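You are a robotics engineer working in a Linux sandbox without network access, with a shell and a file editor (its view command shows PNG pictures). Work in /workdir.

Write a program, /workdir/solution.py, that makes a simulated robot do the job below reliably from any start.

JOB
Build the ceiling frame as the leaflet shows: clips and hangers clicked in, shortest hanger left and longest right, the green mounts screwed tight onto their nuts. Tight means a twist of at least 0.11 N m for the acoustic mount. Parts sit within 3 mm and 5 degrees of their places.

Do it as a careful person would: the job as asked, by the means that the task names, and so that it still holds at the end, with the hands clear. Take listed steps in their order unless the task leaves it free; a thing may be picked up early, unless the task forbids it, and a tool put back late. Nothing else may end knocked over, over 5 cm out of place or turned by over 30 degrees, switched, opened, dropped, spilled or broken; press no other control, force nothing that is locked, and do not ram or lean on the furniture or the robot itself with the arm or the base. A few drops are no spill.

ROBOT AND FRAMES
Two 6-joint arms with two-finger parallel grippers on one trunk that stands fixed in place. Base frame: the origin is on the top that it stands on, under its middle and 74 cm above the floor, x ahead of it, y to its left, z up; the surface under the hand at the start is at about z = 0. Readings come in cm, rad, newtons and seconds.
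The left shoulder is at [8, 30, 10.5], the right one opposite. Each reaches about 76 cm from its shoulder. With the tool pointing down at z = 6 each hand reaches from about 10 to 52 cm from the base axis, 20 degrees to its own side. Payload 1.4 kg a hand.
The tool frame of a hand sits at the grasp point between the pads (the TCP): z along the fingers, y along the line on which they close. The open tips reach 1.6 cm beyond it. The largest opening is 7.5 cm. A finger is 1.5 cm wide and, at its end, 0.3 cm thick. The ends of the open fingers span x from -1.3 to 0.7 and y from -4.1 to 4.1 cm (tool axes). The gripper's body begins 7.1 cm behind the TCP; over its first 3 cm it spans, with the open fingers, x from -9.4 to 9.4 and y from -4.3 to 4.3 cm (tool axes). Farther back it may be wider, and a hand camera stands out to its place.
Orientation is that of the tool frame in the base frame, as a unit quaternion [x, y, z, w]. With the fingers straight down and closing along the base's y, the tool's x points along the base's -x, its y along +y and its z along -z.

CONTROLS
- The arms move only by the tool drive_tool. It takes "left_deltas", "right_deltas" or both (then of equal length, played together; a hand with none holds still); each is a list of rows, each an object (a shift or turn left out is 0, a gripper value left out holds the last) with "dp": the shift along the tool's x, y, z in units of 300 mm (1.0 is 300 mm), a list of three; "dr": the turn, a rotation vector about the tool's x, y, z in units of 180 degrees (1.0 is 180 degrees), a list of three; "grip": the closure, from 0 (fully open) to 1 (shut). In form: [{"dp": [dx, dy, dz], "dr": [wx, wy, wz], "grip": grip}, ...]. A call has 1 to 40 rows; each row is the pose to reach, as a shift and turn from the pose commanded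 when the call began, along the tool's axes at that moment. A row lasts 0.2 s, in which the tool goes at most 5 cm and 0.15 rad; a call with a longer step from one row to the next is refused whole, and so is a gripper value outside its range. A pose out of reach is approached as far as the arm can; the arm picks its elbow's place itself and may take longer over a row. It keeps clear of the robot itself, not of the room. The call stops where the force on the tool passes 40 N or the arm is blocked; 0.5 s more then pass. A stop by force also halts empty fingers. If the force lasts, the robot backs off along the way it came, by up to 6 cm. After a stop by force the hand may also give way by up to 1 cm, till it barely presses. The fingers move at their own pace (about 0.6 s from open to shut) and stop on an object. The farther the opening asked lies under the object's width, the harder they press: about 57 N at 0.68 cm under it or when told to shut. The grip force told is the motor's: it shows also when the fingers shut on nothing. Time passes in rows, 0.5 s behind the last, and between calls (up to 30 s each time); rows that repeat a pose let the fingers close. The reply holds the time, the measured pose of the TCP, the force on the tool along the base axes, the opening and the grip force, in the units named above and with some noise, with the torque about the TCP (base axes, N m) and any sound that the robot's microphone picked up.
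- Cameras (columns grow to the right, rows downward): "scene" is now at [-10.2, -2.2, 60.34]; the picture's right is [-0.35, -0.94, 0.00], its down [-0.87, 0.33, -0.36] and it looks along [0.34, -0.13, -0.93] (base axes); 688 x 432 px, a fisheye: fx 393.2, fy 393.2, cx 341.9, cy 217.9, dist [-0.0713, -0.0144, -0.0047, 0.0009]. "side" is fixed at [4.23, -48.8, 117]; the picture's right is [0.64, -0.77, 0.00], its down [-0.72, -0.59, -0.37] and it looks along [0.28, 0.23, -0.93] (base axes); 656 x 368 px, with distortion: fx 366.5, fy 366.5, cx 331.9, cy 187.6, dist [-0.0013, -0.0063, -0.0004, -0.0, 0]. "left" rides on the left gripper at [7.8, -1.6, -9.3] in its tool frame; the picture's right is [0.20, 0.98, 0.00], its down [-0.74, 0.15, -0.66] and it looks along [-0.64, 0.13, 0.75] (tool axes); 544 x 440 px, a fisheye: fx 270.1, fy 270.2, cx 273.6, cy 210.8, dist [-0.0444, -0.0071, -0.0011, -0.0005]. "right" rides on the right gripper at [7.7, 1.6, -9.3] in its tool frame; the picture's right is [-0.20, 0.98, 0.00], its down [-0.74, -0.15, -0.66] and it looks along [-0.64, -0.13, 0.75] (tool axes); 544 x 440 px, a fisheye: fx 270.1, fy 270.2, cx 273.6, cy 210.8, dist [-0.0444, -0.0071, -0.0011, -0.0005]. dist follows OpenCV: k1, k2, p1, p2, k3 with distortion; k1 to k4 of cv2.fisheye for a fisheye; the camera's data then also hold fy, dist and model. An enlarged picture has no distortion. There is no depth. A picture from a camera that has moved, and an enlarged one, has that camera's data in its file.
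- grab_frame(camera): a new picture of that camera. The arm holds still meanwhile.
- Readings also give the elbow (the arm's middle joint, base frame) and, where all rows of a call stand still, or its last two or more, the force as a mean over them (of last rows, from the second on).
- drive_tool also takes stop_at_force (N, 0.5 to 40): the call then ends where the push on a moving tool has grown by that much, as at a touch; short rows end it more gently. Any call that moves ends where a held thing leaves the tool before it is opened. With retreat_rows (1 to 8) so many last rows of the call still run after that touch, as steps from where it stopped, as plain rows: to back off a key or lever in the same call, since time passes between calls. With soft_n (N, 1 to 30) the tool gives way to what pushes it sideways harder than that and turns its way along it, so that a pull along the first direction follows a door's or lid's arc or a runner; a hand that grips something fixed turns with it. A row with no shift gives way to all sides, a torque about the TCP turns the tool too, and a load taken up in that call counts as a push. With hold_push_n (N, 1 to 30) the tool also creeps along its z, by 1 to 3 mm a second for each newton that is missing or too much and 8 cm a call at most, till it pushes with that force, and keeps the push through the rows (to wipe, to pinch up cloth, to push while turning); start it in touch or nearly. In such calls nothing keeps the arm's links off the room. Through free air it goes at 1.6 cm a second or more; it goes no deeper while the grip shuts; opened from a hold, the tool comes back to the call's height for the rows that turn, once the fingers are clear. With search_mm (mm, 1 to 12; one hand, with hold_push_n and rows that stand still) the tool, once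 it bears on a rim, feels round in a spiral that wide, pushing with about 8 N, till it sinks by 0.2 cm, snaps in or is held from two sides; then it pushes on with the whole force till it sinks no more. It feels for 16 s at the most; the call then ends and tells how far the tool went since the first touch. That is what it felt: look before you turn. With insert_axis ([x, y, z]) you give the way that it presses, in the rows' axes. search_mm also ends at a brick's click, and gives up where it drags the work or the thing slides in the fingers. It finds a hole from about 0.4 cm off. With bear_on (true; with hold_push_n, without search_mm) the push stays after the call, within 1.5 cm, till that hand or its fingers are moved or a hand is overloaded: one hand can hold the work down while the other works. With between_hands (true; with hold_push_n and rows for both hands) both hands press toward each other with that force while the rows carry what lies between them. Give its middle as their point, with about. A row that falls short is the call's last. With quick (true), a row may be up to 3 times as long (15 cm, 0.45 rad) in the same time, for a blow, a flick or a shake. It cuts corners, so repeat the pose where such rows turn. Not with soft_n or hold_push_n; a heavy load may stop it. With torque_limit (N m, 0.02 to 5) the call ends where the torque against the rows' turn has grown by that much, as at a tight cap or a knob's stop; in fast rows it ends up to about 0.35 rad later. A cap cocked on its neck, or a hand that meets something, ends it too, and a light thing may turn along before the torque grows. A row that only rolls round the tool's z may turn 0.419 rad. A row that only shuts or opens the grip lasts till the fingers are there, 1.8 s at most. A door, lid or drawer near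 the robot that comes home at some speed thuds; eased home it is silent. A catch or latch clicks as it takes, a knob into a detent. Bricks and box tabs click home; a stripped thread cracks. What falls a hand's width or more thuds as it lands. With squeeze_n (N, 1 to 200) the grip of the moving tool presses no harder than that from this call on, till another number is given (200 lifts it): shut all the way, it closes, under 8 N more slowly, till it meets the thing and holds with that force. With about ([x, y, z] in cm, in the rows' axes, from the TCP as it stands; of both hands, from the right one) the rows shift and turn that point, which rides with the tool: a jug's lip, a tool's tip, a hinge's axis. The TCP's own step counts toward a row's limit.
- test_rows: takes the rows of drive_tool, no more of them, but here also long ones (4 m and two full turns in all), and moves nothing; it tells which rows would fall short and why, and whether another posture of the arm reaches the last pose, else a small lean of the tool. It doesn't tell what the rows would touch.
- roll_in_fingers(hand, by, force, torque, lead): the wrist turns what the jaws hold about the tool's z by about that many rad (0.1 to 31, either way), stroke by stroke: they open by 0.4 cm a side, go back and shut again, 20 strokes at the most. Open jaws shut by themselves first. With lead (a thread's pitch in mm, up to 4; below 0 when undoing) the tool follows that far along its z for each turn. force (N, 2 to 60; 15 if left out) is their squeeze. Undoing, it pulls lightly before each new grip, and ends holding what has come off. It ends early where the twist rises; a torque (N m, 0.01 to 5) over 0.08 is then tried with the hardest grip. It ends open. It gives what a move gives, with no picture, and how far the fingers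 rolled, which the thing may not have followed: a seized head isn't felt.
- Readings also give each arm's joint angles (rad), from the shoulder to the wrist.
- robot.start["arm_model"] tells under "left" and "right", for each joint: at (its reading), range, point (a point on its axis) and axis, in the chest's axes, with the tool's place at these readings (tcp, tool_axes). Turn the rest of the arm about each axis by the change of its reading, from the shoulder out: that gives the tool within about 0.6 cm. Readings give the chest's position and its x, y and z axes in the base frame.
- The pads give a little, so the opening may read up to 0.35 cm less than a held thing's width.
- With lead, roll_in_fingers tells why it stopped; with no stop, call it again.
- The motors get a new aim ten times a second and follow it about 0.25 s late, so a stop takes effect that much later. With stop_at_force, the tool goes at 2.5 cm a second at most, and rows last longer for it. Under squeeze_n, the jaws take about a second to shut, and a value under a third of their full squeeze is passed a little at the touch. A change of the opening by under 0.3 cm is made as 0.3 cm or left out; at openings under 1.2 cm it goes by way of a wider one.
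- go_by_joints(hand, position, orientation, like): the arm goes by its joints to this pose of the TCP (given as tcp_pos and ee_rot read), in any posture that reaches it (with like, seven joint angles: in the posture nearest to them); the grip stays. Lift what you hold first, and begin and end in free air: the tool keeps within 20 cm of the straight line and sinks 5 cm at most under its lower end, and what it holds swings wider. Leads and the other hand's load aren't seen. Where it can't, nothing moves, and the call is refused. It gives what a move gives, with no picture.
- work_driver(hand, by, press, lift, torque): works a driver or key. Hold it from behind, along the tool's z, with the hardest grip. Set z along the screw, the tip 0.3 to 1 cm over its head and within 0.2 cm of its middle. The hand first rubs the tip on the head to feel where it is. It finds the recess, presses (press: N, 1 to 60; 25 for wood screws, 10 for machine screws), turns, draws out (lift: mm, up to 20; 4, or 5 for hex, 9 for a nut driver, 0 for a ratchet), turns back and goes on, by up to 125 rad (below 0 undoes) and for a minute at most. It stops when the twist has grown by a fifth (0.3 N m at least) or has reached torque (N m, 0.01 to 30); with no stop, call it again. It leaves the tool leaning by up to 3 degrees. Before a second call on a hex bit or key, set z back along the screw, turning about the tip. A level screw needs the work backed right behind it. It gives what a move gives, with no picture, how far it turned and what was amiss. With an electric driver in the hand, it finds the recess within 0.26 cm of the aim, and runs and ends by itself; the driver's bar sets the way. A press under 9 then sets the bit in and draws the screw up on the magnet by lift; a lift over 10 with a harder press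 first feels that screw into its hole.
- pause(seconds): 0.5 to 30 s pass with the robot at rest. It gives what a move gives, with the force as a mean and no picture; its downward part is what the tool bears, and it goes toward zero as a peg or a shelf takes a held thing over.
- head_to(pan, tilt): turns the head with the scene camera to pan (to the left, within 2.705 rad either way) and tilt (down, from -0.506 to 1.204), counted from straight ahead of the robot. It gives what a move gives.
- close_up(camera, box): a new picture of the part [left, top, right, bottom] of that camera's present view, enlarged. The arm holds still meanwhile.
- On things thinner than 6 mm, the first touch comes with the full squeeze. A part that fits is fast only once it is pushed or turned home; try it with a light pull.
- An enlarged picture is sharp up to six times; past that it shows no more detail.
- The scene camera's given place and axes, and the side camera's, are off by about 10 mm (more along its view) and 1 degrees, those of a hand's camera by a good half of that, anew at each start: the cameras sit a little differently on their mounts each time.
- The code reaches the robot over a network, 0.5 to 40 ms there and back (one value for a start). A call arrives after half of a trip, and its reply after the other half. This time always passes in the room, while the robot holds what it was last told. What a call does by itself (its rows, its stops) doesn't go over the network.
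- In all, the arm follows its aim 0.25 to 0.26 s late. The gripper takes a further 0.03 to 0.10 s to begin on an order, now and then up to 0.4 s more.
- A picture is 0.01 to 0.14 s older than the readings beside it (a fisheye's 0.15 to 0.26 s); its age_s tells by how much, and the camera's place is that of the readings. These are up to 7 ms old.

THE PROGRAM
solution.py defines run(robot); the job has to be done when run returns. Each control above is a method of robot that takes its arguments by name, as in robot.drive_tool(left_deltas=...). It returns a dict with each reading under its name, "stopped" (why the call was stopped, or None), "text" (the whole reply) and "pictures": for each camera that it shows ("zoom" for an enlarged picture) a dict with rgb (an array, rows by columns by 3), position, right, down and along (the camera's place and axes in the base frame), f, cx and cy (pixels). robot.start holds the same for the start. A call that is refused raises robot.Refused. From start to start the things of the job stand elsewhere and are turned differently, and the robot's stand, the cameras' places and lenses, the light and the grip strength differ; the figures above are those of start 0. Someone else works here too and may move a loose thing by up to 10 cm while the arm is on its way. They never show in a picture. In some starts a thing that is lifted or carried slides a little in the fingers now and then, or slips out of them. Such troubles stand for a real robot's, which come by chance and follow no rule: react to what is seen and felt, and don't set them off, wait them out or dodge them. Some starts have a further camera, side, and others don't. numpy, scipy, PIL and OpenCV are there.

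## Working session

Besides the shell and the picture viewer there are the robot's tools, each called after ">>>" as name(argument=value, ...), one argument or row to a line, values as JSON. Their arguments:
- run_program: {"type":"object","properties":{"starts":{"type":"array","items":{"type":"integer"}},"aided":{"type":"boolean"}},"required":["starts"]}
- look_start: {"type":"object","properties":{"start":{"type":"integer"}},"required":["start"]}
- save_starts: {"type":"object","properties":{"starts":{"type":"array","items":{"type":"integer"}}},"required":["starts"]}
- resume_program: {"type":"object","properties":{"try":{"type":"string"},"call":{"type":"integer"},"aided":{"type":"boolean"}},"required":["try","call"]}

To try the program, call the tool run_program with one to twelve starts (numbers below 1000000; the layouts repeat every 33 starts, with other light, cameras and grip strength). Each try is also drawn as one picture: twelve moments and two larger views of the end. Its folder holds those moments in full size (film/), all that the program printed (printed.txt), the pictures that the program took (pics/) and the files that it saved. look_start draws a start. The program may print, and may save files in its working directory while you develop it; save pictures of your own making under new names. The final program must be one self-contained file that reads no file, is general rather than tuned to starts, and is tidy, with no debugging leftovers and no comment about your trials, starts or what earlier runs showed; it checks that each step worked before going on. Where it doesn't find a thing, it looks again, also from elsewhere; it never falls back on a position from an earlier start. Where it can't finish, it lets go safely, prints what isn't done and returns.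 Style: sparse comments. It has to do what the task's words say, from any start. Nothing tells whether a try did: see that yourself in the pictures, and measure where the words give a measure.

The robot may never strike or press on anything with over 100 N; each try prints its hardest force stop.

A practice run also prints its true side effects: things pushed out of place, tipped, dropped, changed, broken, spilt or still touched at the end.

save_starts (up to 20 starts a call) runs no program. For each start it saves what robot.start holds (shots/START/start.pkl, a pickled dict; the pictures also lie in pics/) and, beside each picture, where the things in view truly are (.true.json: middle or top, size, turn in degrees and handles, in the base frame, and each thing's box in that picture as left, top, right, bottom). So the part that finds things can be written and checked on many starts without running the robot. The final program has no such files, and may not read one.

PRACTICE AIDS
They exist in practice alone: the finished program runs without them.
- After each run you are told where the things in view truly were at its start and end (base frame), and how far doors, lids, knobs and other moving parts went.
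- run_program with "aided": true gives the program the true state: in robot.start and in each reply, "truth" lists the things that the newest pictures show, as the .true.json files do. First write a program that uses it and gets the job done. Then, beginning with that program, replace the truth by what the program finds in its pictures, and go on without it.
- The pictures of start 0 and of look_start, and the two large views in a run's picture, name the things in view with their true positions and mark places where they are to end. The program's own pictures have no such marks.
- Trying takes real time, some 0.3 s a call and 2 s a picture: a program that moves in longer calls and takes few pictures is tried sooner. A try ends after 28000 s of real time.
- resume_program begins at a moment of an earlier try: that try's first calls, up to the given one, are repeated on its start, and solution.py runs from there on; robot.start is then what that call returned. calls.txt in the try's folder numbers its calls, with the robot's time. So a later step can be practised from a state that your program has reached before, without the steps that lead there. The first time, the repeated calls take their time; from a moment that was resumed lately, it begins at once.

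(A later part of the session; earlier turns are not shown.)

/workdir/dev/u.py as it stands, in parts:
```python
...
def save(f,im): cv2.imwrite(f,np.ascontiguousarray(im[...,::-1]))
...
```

```bash
cd /workdir; sed -n 1878,2225p solution.py
```

```text
# ---------------------------------------------------------------- handling

PATIENCE = 36
TIGHT = 0.5  # N m as read; well over what is asked plus the wrist's own friction

# Ways in for a part's lower end: outward, up, tilt in degrees
CLIP_WAY = [(0.35, 3.6, 6), (0.35, 3.5, 12), (0.35, 3.0, 12), (0.35, 2.6, 12), (0.35, 2.35, 12), (0, 2.35, 12),
            (-0.3, 2.35, 12), (-0.6, 2.35, 12), (-0.6, 2.35, 12), (-0.6, 2.25, 8), (-0.6, 2.1, 4),
            (-0.6, 1.9, 0), (-0.5, 1.5, 0), (-0.2, 1.1, 0), (0, 0.7, 0), (0, 0.4, 0)]
CHANNEL_WAY = [(-0.3, 1.7, 2), (-0.5, 1.6, 4), (-0.5, 1.6, 4), (-0.5, 1.2, 4), (-0.5, 0.8, 4), (-0.5, 0.45, 4),
               (-0.5, 0.45, 4), (-0.1, 0.45, 4), (0.3, 0.45, 4), (0.75, 0.45, 4), (0.75, 0.45, 4), (0.75, 0.45, 2.6),
               (0.75, 0.4, 1.3), (0.75, 0.3, 0), (0.75, 0.3, 0), (0.35, 0.3, 0), (0, 0.3, 0)]


class Builder(Worker):
    def __init__(self, robot):
        super().__init__(robot)
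        self.patience, self.lost = PATIENCE, {}

    def sight(self, arm, part):
        """Finds a loose part with the hand camera; returns its pose as the arm has to aim at it."""
        look, bodies = arm.look(part.corners(), 70), self.table.bodies(but=part)
        slides = np.linspace(-10, 10, 9) if part.kind in CHANNELS else ()
        fits = [look.find(part.kind.shape, part.pose @ shift(x), part.doubt(far, 7 * far), bodies, searches)
                for x, far, searches in [(0, 0.4, 1), (0, 1.1, 3)] + [(x, 1.1, 1) for x in slides]]
        fit = max(fits, key=lambda fit: fit.score + 0.03 * (fit is fits[0]) + 0.01 * fit.proof * (len(slides) > 0))
        if fit.score < 0.31 or fit.score * fit.count < 18 or fit.proof < (-4 if len(slides) else -18):
            raise Lost(part)
        part.lay(fit.world)
        part.vague = False
        return look.seen(fit)

    def look_at_held(self, arm, points=()):
        """Measures how the part sits in the fingers, in a picture that also takes in points."""
        part = arm.held
        look = arm.look(np.vstack([part.corners(arm.tool() @ part.in_hand), *points]), 70)
        fits, doubt = [], spread((0.25, 0.06, 0.25), (0.4 if part.kind in CHANNELS else 1.5, 3, 1.5))
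        for widening in (1, 12):
            fits.append(look.view.locate(part.kind.shape, inv(arm.eye()) @ part.in_hand,
                                         moved(doubt * widening, inv(part.in_hand)), look.riders, 2 + widening // 4))
            if fits[0].score > 0.48:
                break
        fit = fits[-1] if fits[-1].score > fits[0].score + 0.04 else fits[0]
        if fit.score < 0.33:
            part.grasp = Grasp(part.grasp.pose, part.grasp.width, False, 2)
            raise Trouble(f'the {part.kind.name} is not seen in the fingers')
        part.in_hand = arm.eye() @ fit.pose
        look.riders.append((part.kind.shape, fit.pose, 0.1))
        return look

    def pick(self, arm, part, grasp):
        kind, tool = part.kind, part.pose @ grasp.pose
        opening = opening_for(arm, [tool, tool @ shift(z=-1), tool @ BACK], grasp.width, self.table.obstacles([part]))
        opening = opening or grasp.width + 1.1
        self.travel(arm, arm.solve(tool @ BACK), opening)
        for back in (2, 0):
            seen = self.sight(arm, part)
            if np.greater(gap(tool, part.pose @ grasp.pose), (1.0, 8)).any():
                return
            there = arm.reach(seen @ grasp.pose @ shift(z=-back), step=0.7, within=0.15 + back / 10)
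        if not there:
            raise Trouble(f'the fingers do not get to the {kind.name}')
        tool = arm.tool()
        width = arm.grip(0, squeeze_n=200)
        if width < 0.3 or abs(width - grasp.width + 0.1) > (1.5 if grasp.rough else 0.35):
            arm.grip(opening)
            raise Lost(part)
        part.in_hand, part.grasp, part.width, arm.held = inv(tool) @ seen, grasp, width, part
        part.in_hand[1, 3] -= apply(part.in_hand, [grasp.pose[:3, 3]])[0, 1]
        if part.rest is None:
            self.weigh(arm)
        self.withdraw(arm)
        if not grasp.rough:
            self.look_at_held(arm)

    def weigh(self, arm):
        """Lifts a little, and lets go again if the frame hangs on what is held."""
        tool, name = arm.tool(), arm.held.kind.name
        arm.go(shift(z=2) @ tool, step=0.5)
        if arm.read('wrist_force')[2] < -4.5:
            arm.go(tool, step=0.5)
            self.let_go(arm, 1.2)
            raise Trouble(f'the {name} is caught on something')

    def let_go(self, arm, more):
        part = arm.release()
        arm.grip(min(part.width + more, 7.5))
        part.vague = True
        self.withdraw(arm)

    def put_down(self, arm, pose, rest):
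        part = arm.held
        self.travel(arm, arm.solve(shift(z=2) @ pose @ inv(part.in_hand) @ shift(z=-1)))
        if not part.grasp.rough:
            self.look_at_held(arm)
        goal = pose @ inv(part.in_hand)
        arm.reach(shift(z=1.2) @ goal, within=0.5)
        arm.go(shift(z=0.6) @ goal, step=0.4)
        arm.feel_down(2.2)
        part.rest, part.lost = rest, rest is None
        self.let_go(arm, 2.2)
        part.lay(part.pose)

    def find_frame(self, look):
        fit = look.find(self.table.frame, self.table.jig, FIXED, (), 2)
        if fit.score < 0.3 and fit.count > 60:
            raise Trouble('the jig is not seen from the hand')
        look.learn(fit, self.table.jig, FIXED)
        return fit.pose

    def aim(self, arm, place):
        """The tool pose, as the arm has to aim, that has the held part at its place in the jig."""
        part, table = arm.held, self.table
        look = self.look_at_held(arm, [part.corners(table.jig @ place)])
        frame = self.find_frame(look)
        if part.kind is MOUNT:
            hanger = min(table.fitted, key=lambda other: gap(other.place, place)[0] + 99 * (other.kind not in HANGERS))
            doubt = spread((0.15, 0.08, 0.04), 0.5)
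            fit = look.view.locate(hanger.kind.shape, frame @ hanger.place, doubt, look.riders)
            frame = fit.pose @ inv(hanger.place) if fit.score > 0.4 else frame
        goal = look.camera @ frame @ place @ inv(part.in_hand)
        if not np.isfinite(effort(arm, goal)):
            raise Trouble(f'the {part.kind.name} cannot be fitted as it is held')
        return goal

    def line_up(self, arm, place):
        """Brings the held part to just over its place; returns the tool pose that has it home."""
        part, entry = arm.held, arm.held.kind.entry
        self.travel(arm, arm.solve(shift(z=entry + 1.5) @ self.table.jig @ place @ inv(part.in_hand)))
        goal = self.aim(arm, place)
        for _ in range(4):
            arm.reach(shift(z=entry + 0.5) @ goal, step=0.7, within=0.07)
            goal = self.aim(arm, place)
            if np.hypot(*arm.held_off(goal)[:2]) < 0.15 and gap(arm.tool(), goal)[1] < 1.5:
                break
        return goal

    def hook_in(self, arm, goal, end, way):
        """Tilts the held part, lays its lower end against what it fits to, and rights it there."""
        held = arm.held.in_hand
        ways = [np.array([goal @ held @ shift(s * (end + out), 0, up) @ turn('y', s * tilt * DEG)
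                          @ shift(-s * end) @ inv(held) for out, up, tilt in way]) for s in SIDES]
        arm.trace(max(ways, key=lambda tools: min(room_in_joints(arm.solve(tools)).min(), 0.1)
                      + 0.01 * self.random.random()))

    def press_home(self, arm, snaps):
        """Pushes harder and harder till one more snap is heard."""
        q, force = arm.q(), 0
        while self.link.snaps == snaps and force < 42:
            force += 6
            if arm.push(q, force - 6, force)['stopped']:
                break
        else:
            arm.push(q, force, 0)
        if self.link.snaps == snaps:
            raise Trouble(f'the {arm.held.kind.name} does not click in')

    def inspect(self, arm, part, place):
        """Checks that a part lies at its place; where it does not, notes how it lies."""
        table, home = self.table, self.table.jig @ place
        look = arm.look(part.corners(home), 90)
        riders = list(look.riders)
        look.riders.append((part.kind.shape, inv(look.camera) @ home, 0.1))
        frame = self.find_frame(look)
        fit = look.view.locate(part.kind.shape, frame @ place, spread(0.3, 2), riders + [(table.frame, frame, 0)], 3)
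        if fit.score < 0.33:
            raise Lost(part)
        part.pose = table.jig @ inv(frame) @ fit.pose
        ends = [(s * part.kind.shape.high[0], 0, 1) for s in SIDES]
        if np.abs(apply(inv(home) @ part.pose, ends) - ends)[:, 1:].max() > 0.55:
            raise Trouble(f'the {part.kind.name} does not lie in its place')

    def seat(self, arm, turned):
        """Lowers the held part into its place and clicks it in if it clicks."""
        kind, snaps = arm.held.kind, self.link.snaps
        goal = self.line_up(arm, turned)
        if kind is CLIP:
            self.hook_in(arm, goal, 2.45, CLIP_WAY)
        elif kind in CHANNELS:
            self.hook_in(arm, goal, kind.shape.high[0], CHANNEL_WAY)
        else:
            arm.go(shift(z=1.1 if kind is MOUNT else 0.6) @ goal, step=0.3)
        arm.feel_down(2.0)
        high = (arm.tool() - goal)[2, 3]
        if kind is MOUNT:
            if high > 0.7:
                arm.feel_round(goal)
            seated = np.linalg.norm(arm.held_off(self.aim(arm, turned))) < 0.9
        else:
            seated = high < 0.45 or self.link.snaps > snaps
        if not seated:
            raise Trouble(f'the {kind.name} does not go in')
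        if kind is CLIP or kind in HANGERS:
            self.press_home(arm, snaps)

    def fit(self, arm, pose, place):
        """Puts the held part into a place, which it is to fill in this pose."""
        part, turned = arm.held, inv(self.table.jig) @ pose
        try:
            self.seat(arm, turned)
        except Trouble as trouble:
            if part.kind is MOUNT and isinstance(trouble, Blocked):
                part.tried += [other for _, other in STEPS[-1] if other[2, 3] <= place[2, 3]]
            if arm.held:
                self.withdraw(arm)
            raise
        part.rest = None
        self.let_go(arm, 1.0)
        if part.kind in CHANNELS:
            self.inspect(arm, part, turned)
        self.table.fit_in(part, place)

    def find_on_rod(self, arm, part):
        """The axis of a mount as the arm has to aim at it, and the mount's height over its nut."""
        look = arm.look(part.corners(), 110)
        seat = self.find_frame(look) @ part.place
        fit = look.view.locate(MOUNT.shape, seat @ shift(z=0.2), spread(0.15, (0.3, 0.3, 0.01)), look.riders)
        if fit.score < 0.35:
            self.table.take_out(part, wrong_rod=False)
            raise Lost(part)
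        return shift(*look.seen(fit)[:3, 3]), (inv(seat) @ fit.pose)[2, 3]

    def tighten(self, arm, axis):
        """Turns on in small steps; tells whether the twist got high enough."""
        for _ in range(20):
            arm.trace([axis @ turn('z', -1.5 * DEG) @ inv(axis) @ arm.tool()] * 4)
            if arm.read('wrist_torque')[2] > TIGHT:
                return True
        return False

    def screw_down(self, part):
        """Turns a mount down its rod, stroke by stroke, till it is tight or is found not to be on the thread."""
        table = self.table
        tools, arm = max(((turning_range(arm, part.pose, table.obstacles([part])), arm) for arm in self.arms),
                         key=lambda pair: len(pair[0]))
        if len(tools) < 6:
            raise Trouble('there is no room to turn the mount')
        self.prepare(arm)
        self.travel(arm, arm.solve(shift(z=1.5) @ tools[0] @ shift(z=-1.5)), 5.6)
        axis, height = self.find_on_rod(arm, part)
        shorter = any(place[2, 3] < part.place[2, 3] for _, place in table.undone())
        if height < 0.24 and shorter and not part.turned and not any(place is part.place for place in part.tried):
            return table.take_out(part)
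        tools = shift(*(axis - part.pose)[:3, 3] - (0, 0, 0.15)) @ tools
        arm.reach(tools[0], step=0.7, within=0.2)
        stiff, stiff_strokes = False, 0
        while not part.fast and part.turned < 7 * 360 and stiff_strokes < 8:
            if abs(arm.grip(0, squeeze_n=40 if stiff else 16) - 3.7) > 0.3:
                break
            if stiff:
                part.fast, stiff = self.tighten(arm, axis), False
                stiff_strokes += 1
            else:
                stiff = bool(arm.trace([*tools[1:], tools[-1]], torque_limit=0.15)['stopped'])
            at = gap(tools, arm.tool())[1].argmin()
            part.turned += 6 * at + 1
            arm.grip(4.9)
            if not part.fast:
                arm.trace([*tools[at::-1], tools[0]])
        arm.grip(5.6, squeeze_n=200)
        self.withdraw(arm)
        if not part.fast:
            if part.turned >= 7 * 360:
                table.take_out(part)
            raise Trouble('the mount does not get tight')

    def prepare(self, arm):
        """Clears the way for an arm and calibrates it; tells whether plans made for it before still hold."""
        ready = arm.ready
        self.park(self.other(arm))
        self.calibrate(arm)
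        return ready

    def recount(self, kind):
        """Looks anew at the parts like one that is lacking, and then for it."""
        self.patience -= PATIENCE // 3
        for part in self.table.loose:
            part.vague |= part.kind in kind.family
        self.confirm()
        self.survey(self.lost.get(kind))

    def advance(self):
        """Does the next thing that the frame needs."""
        table = self.table
        for part in table.loose:
            if part.lost:
                table.loose.remove(part)
                self.lost[part.kind] = part
                return self.survey(part)
        for part in table.fitted:
            if not part.fast:
                return self.screw_down(part)
        kind = table.undone()[0][0]
        holder = next((arm for arm in self.arms if arm.held), None)
        parts = [holder.held] if holder else [part for part in table.loose if part.kind is kind]
        if not parts:
            return self.recount(kind)
        parts = [part for part in parts if part.rest is None] or parts
        hop = next_hop(table, self.arms, parts, self.random)
        if hop is None and holder:
            return self.put_down(holder, *spot_aside(table, holder, self.random))
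        hop = hop or snatch(table, self.arms, parts[0], self.random)
        if hop is None:
            parts[0].lost = True
            self.patience -= PATIENCE // 6
            raise Trouble(f'no way is found to take the {kind.name}')
        self.watch(hop.part)
        try:
            if hop.place is not None and holder:
                self.fit(holder, hop.pose, hop.place)
            elif holder:
                self.put_down(holder, hop.pose, hop.rest)
            elif self.prepare(hop.arm):
                self.pick(hop.arm, hop.part, hop.grasp)
        except Trouble:
            hop.arm.failed.append((hop.pose if holder else hop.part.pose) @ hop.grasp.pose)
            raise

    def finish(self):
        """Sets down what is still held and takes the hands clear."""
        for arm in self.arms:
            for _ in range(6):
                if arm.held:
                    attempt(self.put_down, arm, *spot_aside(self.table, arm, self.random))
            attempt(self.park, arm)

    def build(self):
        self.find_jig()
        attempt(self.survey)
        while (left := len(self.table.undone())) and self.patience > 0:
            attempt(self.advance)
            self.patience = PATIENCE if len(self.table.undone()) < left else self.patience - 1
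        self.finish()


def attempt(action, *arguments):
    """Goes on after a step that has failed, or whose picture or pose could not be worked with."""
    try:
        action(*arguments)
    except (Trouble, ValueError, IndexError, cv2.error) as trouble:
        print('Setback:', trouble)


def run(robot):
    builder = Builder(robot)
    attempt(builder.build)
    undone = [kind.name for kind, _ in builder.table.undone()]
    print('Not done: ' + ', '.join(undone) if undone else 'The ceiling frame is built.')
```

```bash
cd /workdir; sed -n 1,8p runs/056_start547/calls.txt | cut -c1-220; echo ...; grep -n "head_to\|scene" runs/056_start547/calls.txt | cut -c1-160 | head -80; ls runs/056_start547/pics | head -8; ls runs/056_start547/film
```

```text
1 1.6 s drive_tool
2 3.1 s drive_tool
3 4.4 s head_to
4 4.4 s close_up
5 6.5 s head_to
6 6.5 s close_up
7 8.9 s drive_tool
8 10.2 s head_to
...
3:3 4.4 s head_to
5:5 6.5 s head_to
8:8 10.2 s head_to
17:17 20.8 s head_to
22:22 30.0 s head_to
30:30 40.2 s head_to
33:33 47.2 s head_to
38:38 51.8 s head_to
50:50 68.8 s head_to
56:56 74.3 s head_to
68:68 96.2 s head_to
133:133 200.9 s head_to
181:181 265.2 s head_to
213:213 309.4 s head_to
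239:239 345.5 s head_to
271:271 388.3 s head_to
296:296 425.2 s head_to
329:329 472.8 s head_to
371:371 525.4 s head_to
410:410 575.7 s head_to
444:444 623.3 s head_to
517:517 718.9 s head_to
613:613 835.1 s head_to
641:641 880.1 s head_to
643:643 881.4 s head_to
682:682 937.8 s head_to
756:756 1047.3 s head_to
813:813 1128.2 s head_to
953:953 1408.7 s head_to
1084:1084 1681.1 s head_to
000_left.json
000_left.png
000_right.json
000_right.png
000_scene.json
000_scene.png
000_side.json
000_side.png
00_0s.png
01_54s.png
02_107s.png
03_183s.png
04_293s.png
05_453s.png
06_691s.png
07_851s.png
08_1050s.png
09_1302s.png
10_1611s.png
11_1933s.png
```

View /workdir/runs/056_start547/film.png

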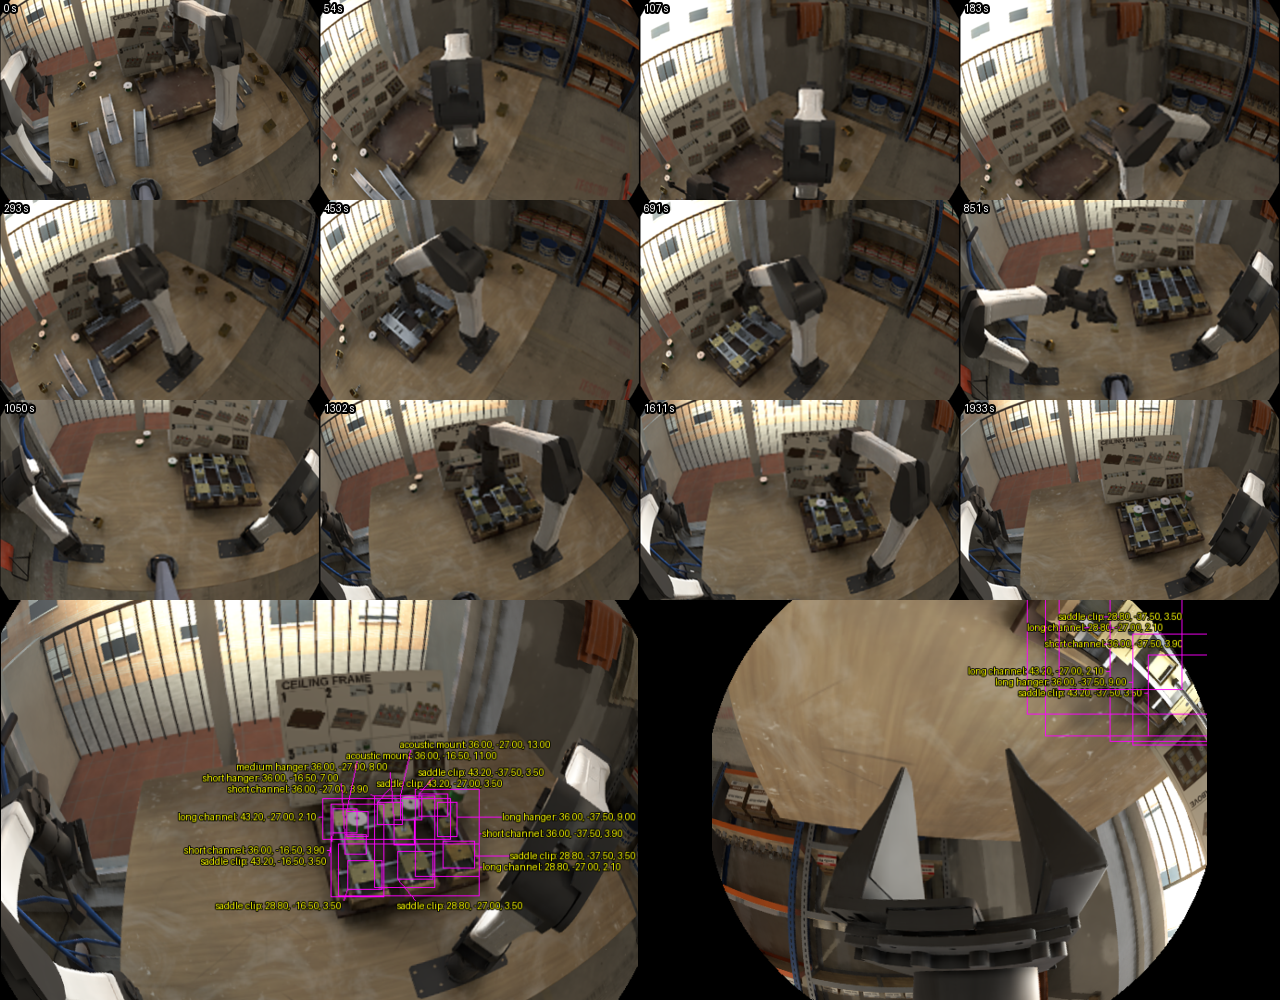

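```bash
cd /workdir; sed -n 606,690p runs/056_start547/calls.txt | tr '\n' ';'; echo; ls runs/056_start547/pics/*.png | xargs -n1 basename | tr '\n' ' ' | cut -c1-6000; echo; grep -n "class Lost" -A8 solution.py; grep -n "Lost(" solution.py
```

```text
606 821.7 s drive_tool;607 823.2 s drive_tool;608 824.8 s drive_tool;609 827.5 s drive_tool;610 828.7 s drive_tool;611 830.6 s drive_tool;612 833.6 s drive_tool;613 835.1 s head_to;614 835.1 s close_up;615 839.3 s drive_tool;616 839.3 s close_up;617 841.3 s drive_tool;618 841.3 s close_up;619 843.3 s drive_tool;620 844.4 s drive_tool;621 846.2 s drive_tool;622 846.2 s close_up;623 851.0 s drive_tool;624 851.1 s close_up;625 852.4 s drive_tool;626 853.8 s drive_tool;627 854.7 s drive_tool;628 855.7 s drive_tool;629 856.6 s drive_tool;630 857.5 s drive_tool;631 858.5 s drive_tool;632 859.4 s drive_tool;633 860.6 s drive_tool;634 862.3 s drive_tool;635 867.0 s drive_tool;636 871.8 s drive_tool;637 871.8 s close_up;638 873.8 s drive_tool;639 873.8 s close_up;640 879.1 s drive_tool;641 880.1 s head_to;642 880.1 s close_up;643 881.4 s head_to;644 881.4 s close_up;645 881.4 s close_up;646 884.7 s drive_tool;647 884.7 s close_up;648 886.4 s drive_tool;649 886.4 s close_up;650 896.2 s drive_tool;651 896.2 s close_up;652 898.1 s drive_tool;653 898.2 s close_up;654 900.1 s drive_tool;655 901.3 s drive_tool;656 903.0 s drive_tool;657 903.0 s close_up;658 906.7 s drive_tool;659 906.8 s close_up;660 908.6 s drive_tool;661 909.5 s drive_tool;662 910.5 s drive_tool;663 911.4 s drive_tool;664 911.5 s close_up;665 913.0 s drive_tool;666 914.0 s drive_tool;667 914.0 s close_up;668 916.7 s drive_tool;669 917.6 s drive_tool;670 918.6 s drive_tool;671 919.5 s drive_tool;672 920.5 s drive_tool;673 921.4 s drive_tool;674 922.3 s drive_tool;675 923.9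 s drive_tool;676 925.4 s drive_tool;677 927.0 s drive_tool;678 929.7 s drive_tool;679 930.8 s drive_tool;680 932.6 s drive_tool;681 936.6 s drive_tool;682 937.8 s head_to;683 937.9 s close_up;684 940.8 s drive_tool;685 940.9 s close_up;686 942.9 s drive_tool;687 943.0 s close_up;688 944.9 s drive_tool;689 945.8 s drive_tool;690 947.5 s drive_tool;
000_left.png 000_right.png 000_scene.png 000_side.png 004_zoom.png 007_zoom.png 010_zoom.png 011_zoom.png 013_zoom.png 014_zoom.png 015_zoom.png 016_zoom.png 017_zoom.png 018_zoom.png 021_zoom.png 022_zoom.png 023_zoom.png 025_zoom.png 027_zoom.png 028_zoom.png 030_zoom.png 031_zoom.png 032_zoom.png 033_zoom.png 034_zoom.png 037_zoom.png 038_zoom.png 041_zoom.png 042_zoom.png 043_zoom.png 044_zoom.png 046_zoom.png 047_zoom.png 049_zoom.png 050_zoom.png 051_zoom.png 052_zoom.png 053_zoom.png 054_zoom.png 056_zoom.png 057_zoom.png 058_zoom.png 061_zoom.png 062_zoom.png 063_zoom.png 064_zoom.png 066_zoom.png 068_zoom.png 069_zoom.png 070_zoom.png 072_zoom.png 073_zoom.png 074_zoom.png 076_zoom.png 077_zoom.png 078_zoom.png 080_zoom.png 081_zoom.png 083_zoom.png 084_zoom.png 086_zoom.png 088_zoom.png 089_zoom.png 092_zoom.png 093_zoom.png 096_zoom.png 098_zoom.png 1015_zoom.png 1017_zoom.png 1019_zoom.png 101_zoom.png 1026_zoom.png 1028_zoom.png 103_zoom.png 1041_zoom.png 1043_zoom.png 1048_zoom.png 1050_zoom.png 1055_zoom.png 1058_zoom.png 105_zoom.png 1067_zoom.png 1071_zoom.png 1073_zoom.png 1075_zoom.png 1080_zoom.png 1082_zoom.png 1086_zoom.png 108_zoom.png 1094_zoom.png 1098_zoom.png 109_zoom.png 111_zoom.png 1149_zoom.png 114_zoom.png 1151_zoom.png 1153_zoom.png 1157_zoom.png 1159_zoom.png 116_zoom.png 1172_zoom.png 1174_zoom.png 1178_zoom.png 117_zoom.png 1180_zoom.png 1185_zoom.png 1188_zoom.png 1198_zoom.png 1202_zoom.png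 121_zoom.png 122_zoom.png 125_zoom.png 126_zoom.png 128_zoom.png 130_zoom.png 133_zoom.png 135_zoom.png 137_zoom.png 140_zoom.png 142_zoom.png 143_zoom.png 145_zoom.png 147_zoom.png 148_zoom.png 149_zoom.png 150_zoom.png 153_zoom.png 154_zoom.png 156_zoom.png 159_zoom.png 161_zoom.png 164_zoom.png 168_zoom.png 170_zoom.png 176_zoom.png 179_zoom.png 184_zoom.png 193_zoom.png 199_zoom.png 209_zoom.png 212_zoom.png 214_zoom.png 216_zoom.png 221_zoom.png 223_zoom.png 228_zoom.png 231_zoom.png 243_zoom.png 247_zoom.png 249_zoom.png 251_zoom.png 255_zoom.png 257_zoom.png 262_zoom.png 271_zoom.png 275_zoom.png 277_zoom.png 279_zoom.png 283_zoom.png 286_zoom.png 291_zoom.png 296_zoom.png 306_zoom.png 309_zoom.png 311_zoom.png 313_zoom.png 318_zoom.png 321_zoom.png 324_zoom.png 332_zoom.png 335_zoom.png 338_zoom.png 340_zoom.png 344_zoom.png 346_zoom.png 350_zoom.png 353_zoom.png 370_zoom.png 372_zoom.png 376_zoom.png 380_zoom.png 382_zoom.png 385_zoom.png 388_zoom.png 397_zoom.png 400_zoom.png 414_zoom.png 416_zoom.png 419_zoom.png 426_zoom.png 428_zoom.png 430_zoom.png 433_zoom.png 436_zoom.png 455_zoom.png 457_zoom.png 459_zoom.png 463_zoom.png 466_zoom.png 471_zoom.png 473_zoom.png 491_zoom.png 493_zoom.png 495_zoom.png 499_zoom.png 501_zoom.png 506_zoom.png 511_zoom.png 514_zoom.png 523_zoom.png 527_zoom.png 545_zoom.png 550_zoom.png 566_zoom.png 568_zoom.png 570_zoom.png 575_zoom.png 577_zoom.png 590_zoom.png 593_zoom.png 598_zoom.png 600_zoom.png 615_zoom.png 617_zoom.png 622_zoom.png 624_zoom.png 635_zoom.png 637_zoom.png 641_zoom.png 643_zoom.png 649_zoom.png 665_zoom.png 667_zoom.png 669_zoom.png 673_zoom.png 676_zoom.png 689_zoom.png 691_zoom.png 694_zoom.png 696_zoom.png 697_zoom.png 699_zoom.png 701_zoom.png 704_zoom.png 706_zoom.png 710_zoom.png 712_zoom.png 717_zoom.png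 720_zoom.png 736_zoom.png 738_zoom.png 740_zoom.png 758_zoom.png 760_zoom.png 764_zoom.png 766_zoom.png 780_zoom.png 782_zoom.png 786_zoom.png 788_zoom.png 792_zoom.png 795_zoom.png 812_zoom.png 815_zoom.png 817_zoom.png 821_zoom.png 823_zoom.png 836_zoom.png 838_zoom.png 842_zoom.png 844_zoom.png 847_zoom.png 851_zoom.png 854_zoom.png 871_zoom.png 873_zoom.png 875_zoom.png 880_zoom.png 882_zoom.png 887_zoom.png 897_zoom.png 901_zoom.png 904_zoom.png 906_zoom.png 912_zoom.png 914_zoom.png 916_zoom.png 926_zoom.png 930_zoom.png 932_zoom.png 934_zoom.png 939_zoom.png 941_zoom.png 944_zoom.png 948_zoom.png 958_zoom.png 962_zoom.png 

22:class Lost(Trouble):
23-    """A part is no longer where it was known to be."""
24-
25-    def __init__(self, part):
26-        super().__init__(f'the {part.kind.name} is gone')
27-        part.lost = True
28-
29-
30-# ---------------------------------------------------------------- geometry
22:class Lost(Trouble):
955:                raise Lost(self.release())
1905:            raise Lost(part)
1944:            raise Lost(part)
2044:            raise Lost(part)
2097:            raise Lost(part)
```

```bash
cd /workdir; sed -n 935,965p solution.py; python3 - <<'E'
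from PIL import Image, ImageDraw
names=[665,667,669,673,676,689,691,694,696,697,699,701,704,706,710,712]
W,H=400,320
m=Image.new('RGB',(W*4,H*4))
for i,n in enumerate(names):
    im=Image.open(f'runs/056_start547/pics/{n}_zoom.png').convert('RGB'); im.thumbnail((W,H))
    ImageDraw.Draw(im).text((4,4),str(n),fill=(255,255,0))
    m.paste(im,((i%4)*W,(i//4)*H))
m.save('out/gone547.png')
E
```

```text
    def solve(self, tool):
        """The read angles at which the tool truly has this pose."""
        v = self.calibration.values
        q = joints(self.base @ twist(v[:6]), tool) - v[6:12]
        return q - v[12:18] * gravity_torques(q)

    def reluctance(self, tools):
        """A price on tool poses like those in which something has gone wrong."""
        return sum(2.0 * (np.abs(tools - tool) < [0.15, 0.15, 0.15, 1.5]).all((-1, -2)) for tool in self.failed)

    def drive(self, poses, opening=None, origin=None, **options):
        """Plays read poses as rows, counted from origin or else from where the tool is read to be."""
        origin = self.read_tool() if origin is None else origin
        for first in range(0, len(poses), 40):
            steps = untwist(inv(origin) @ poses[first:first + 40])
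            rows = [{'dp': (x[:3] / 30).tolist(), 'dr': (x[3:] / np.pi).tolist()} for x in steps]
            if opening is not None:
                rows[0]['grip'] = float(np.clip(1 - opening / 7.5, 0, 1))
            reply = self.link('drive_tool', **{f'{self.name}_deltas': rows}, **options)
            if self.held and self.read('grip_width') < 0.2:
                raise Lost(self.release())
            if reply['stopped']:
                break
            origin = poses[first:first + 40][-1]
        return reply

    def follow(self, path, step=4.0, opening=None, **options):
        """Moves through read joint angles, step cm a row at most."""
        poses = chain(self.base, between(path, 0.01))[-1]
        distance, angle = gap(poses[:-1], poses[1:])
        run = np.r_[0, np.cumsum(np.maximum(distance / step, angle / min(7.0, 2.5 * step)))]
```

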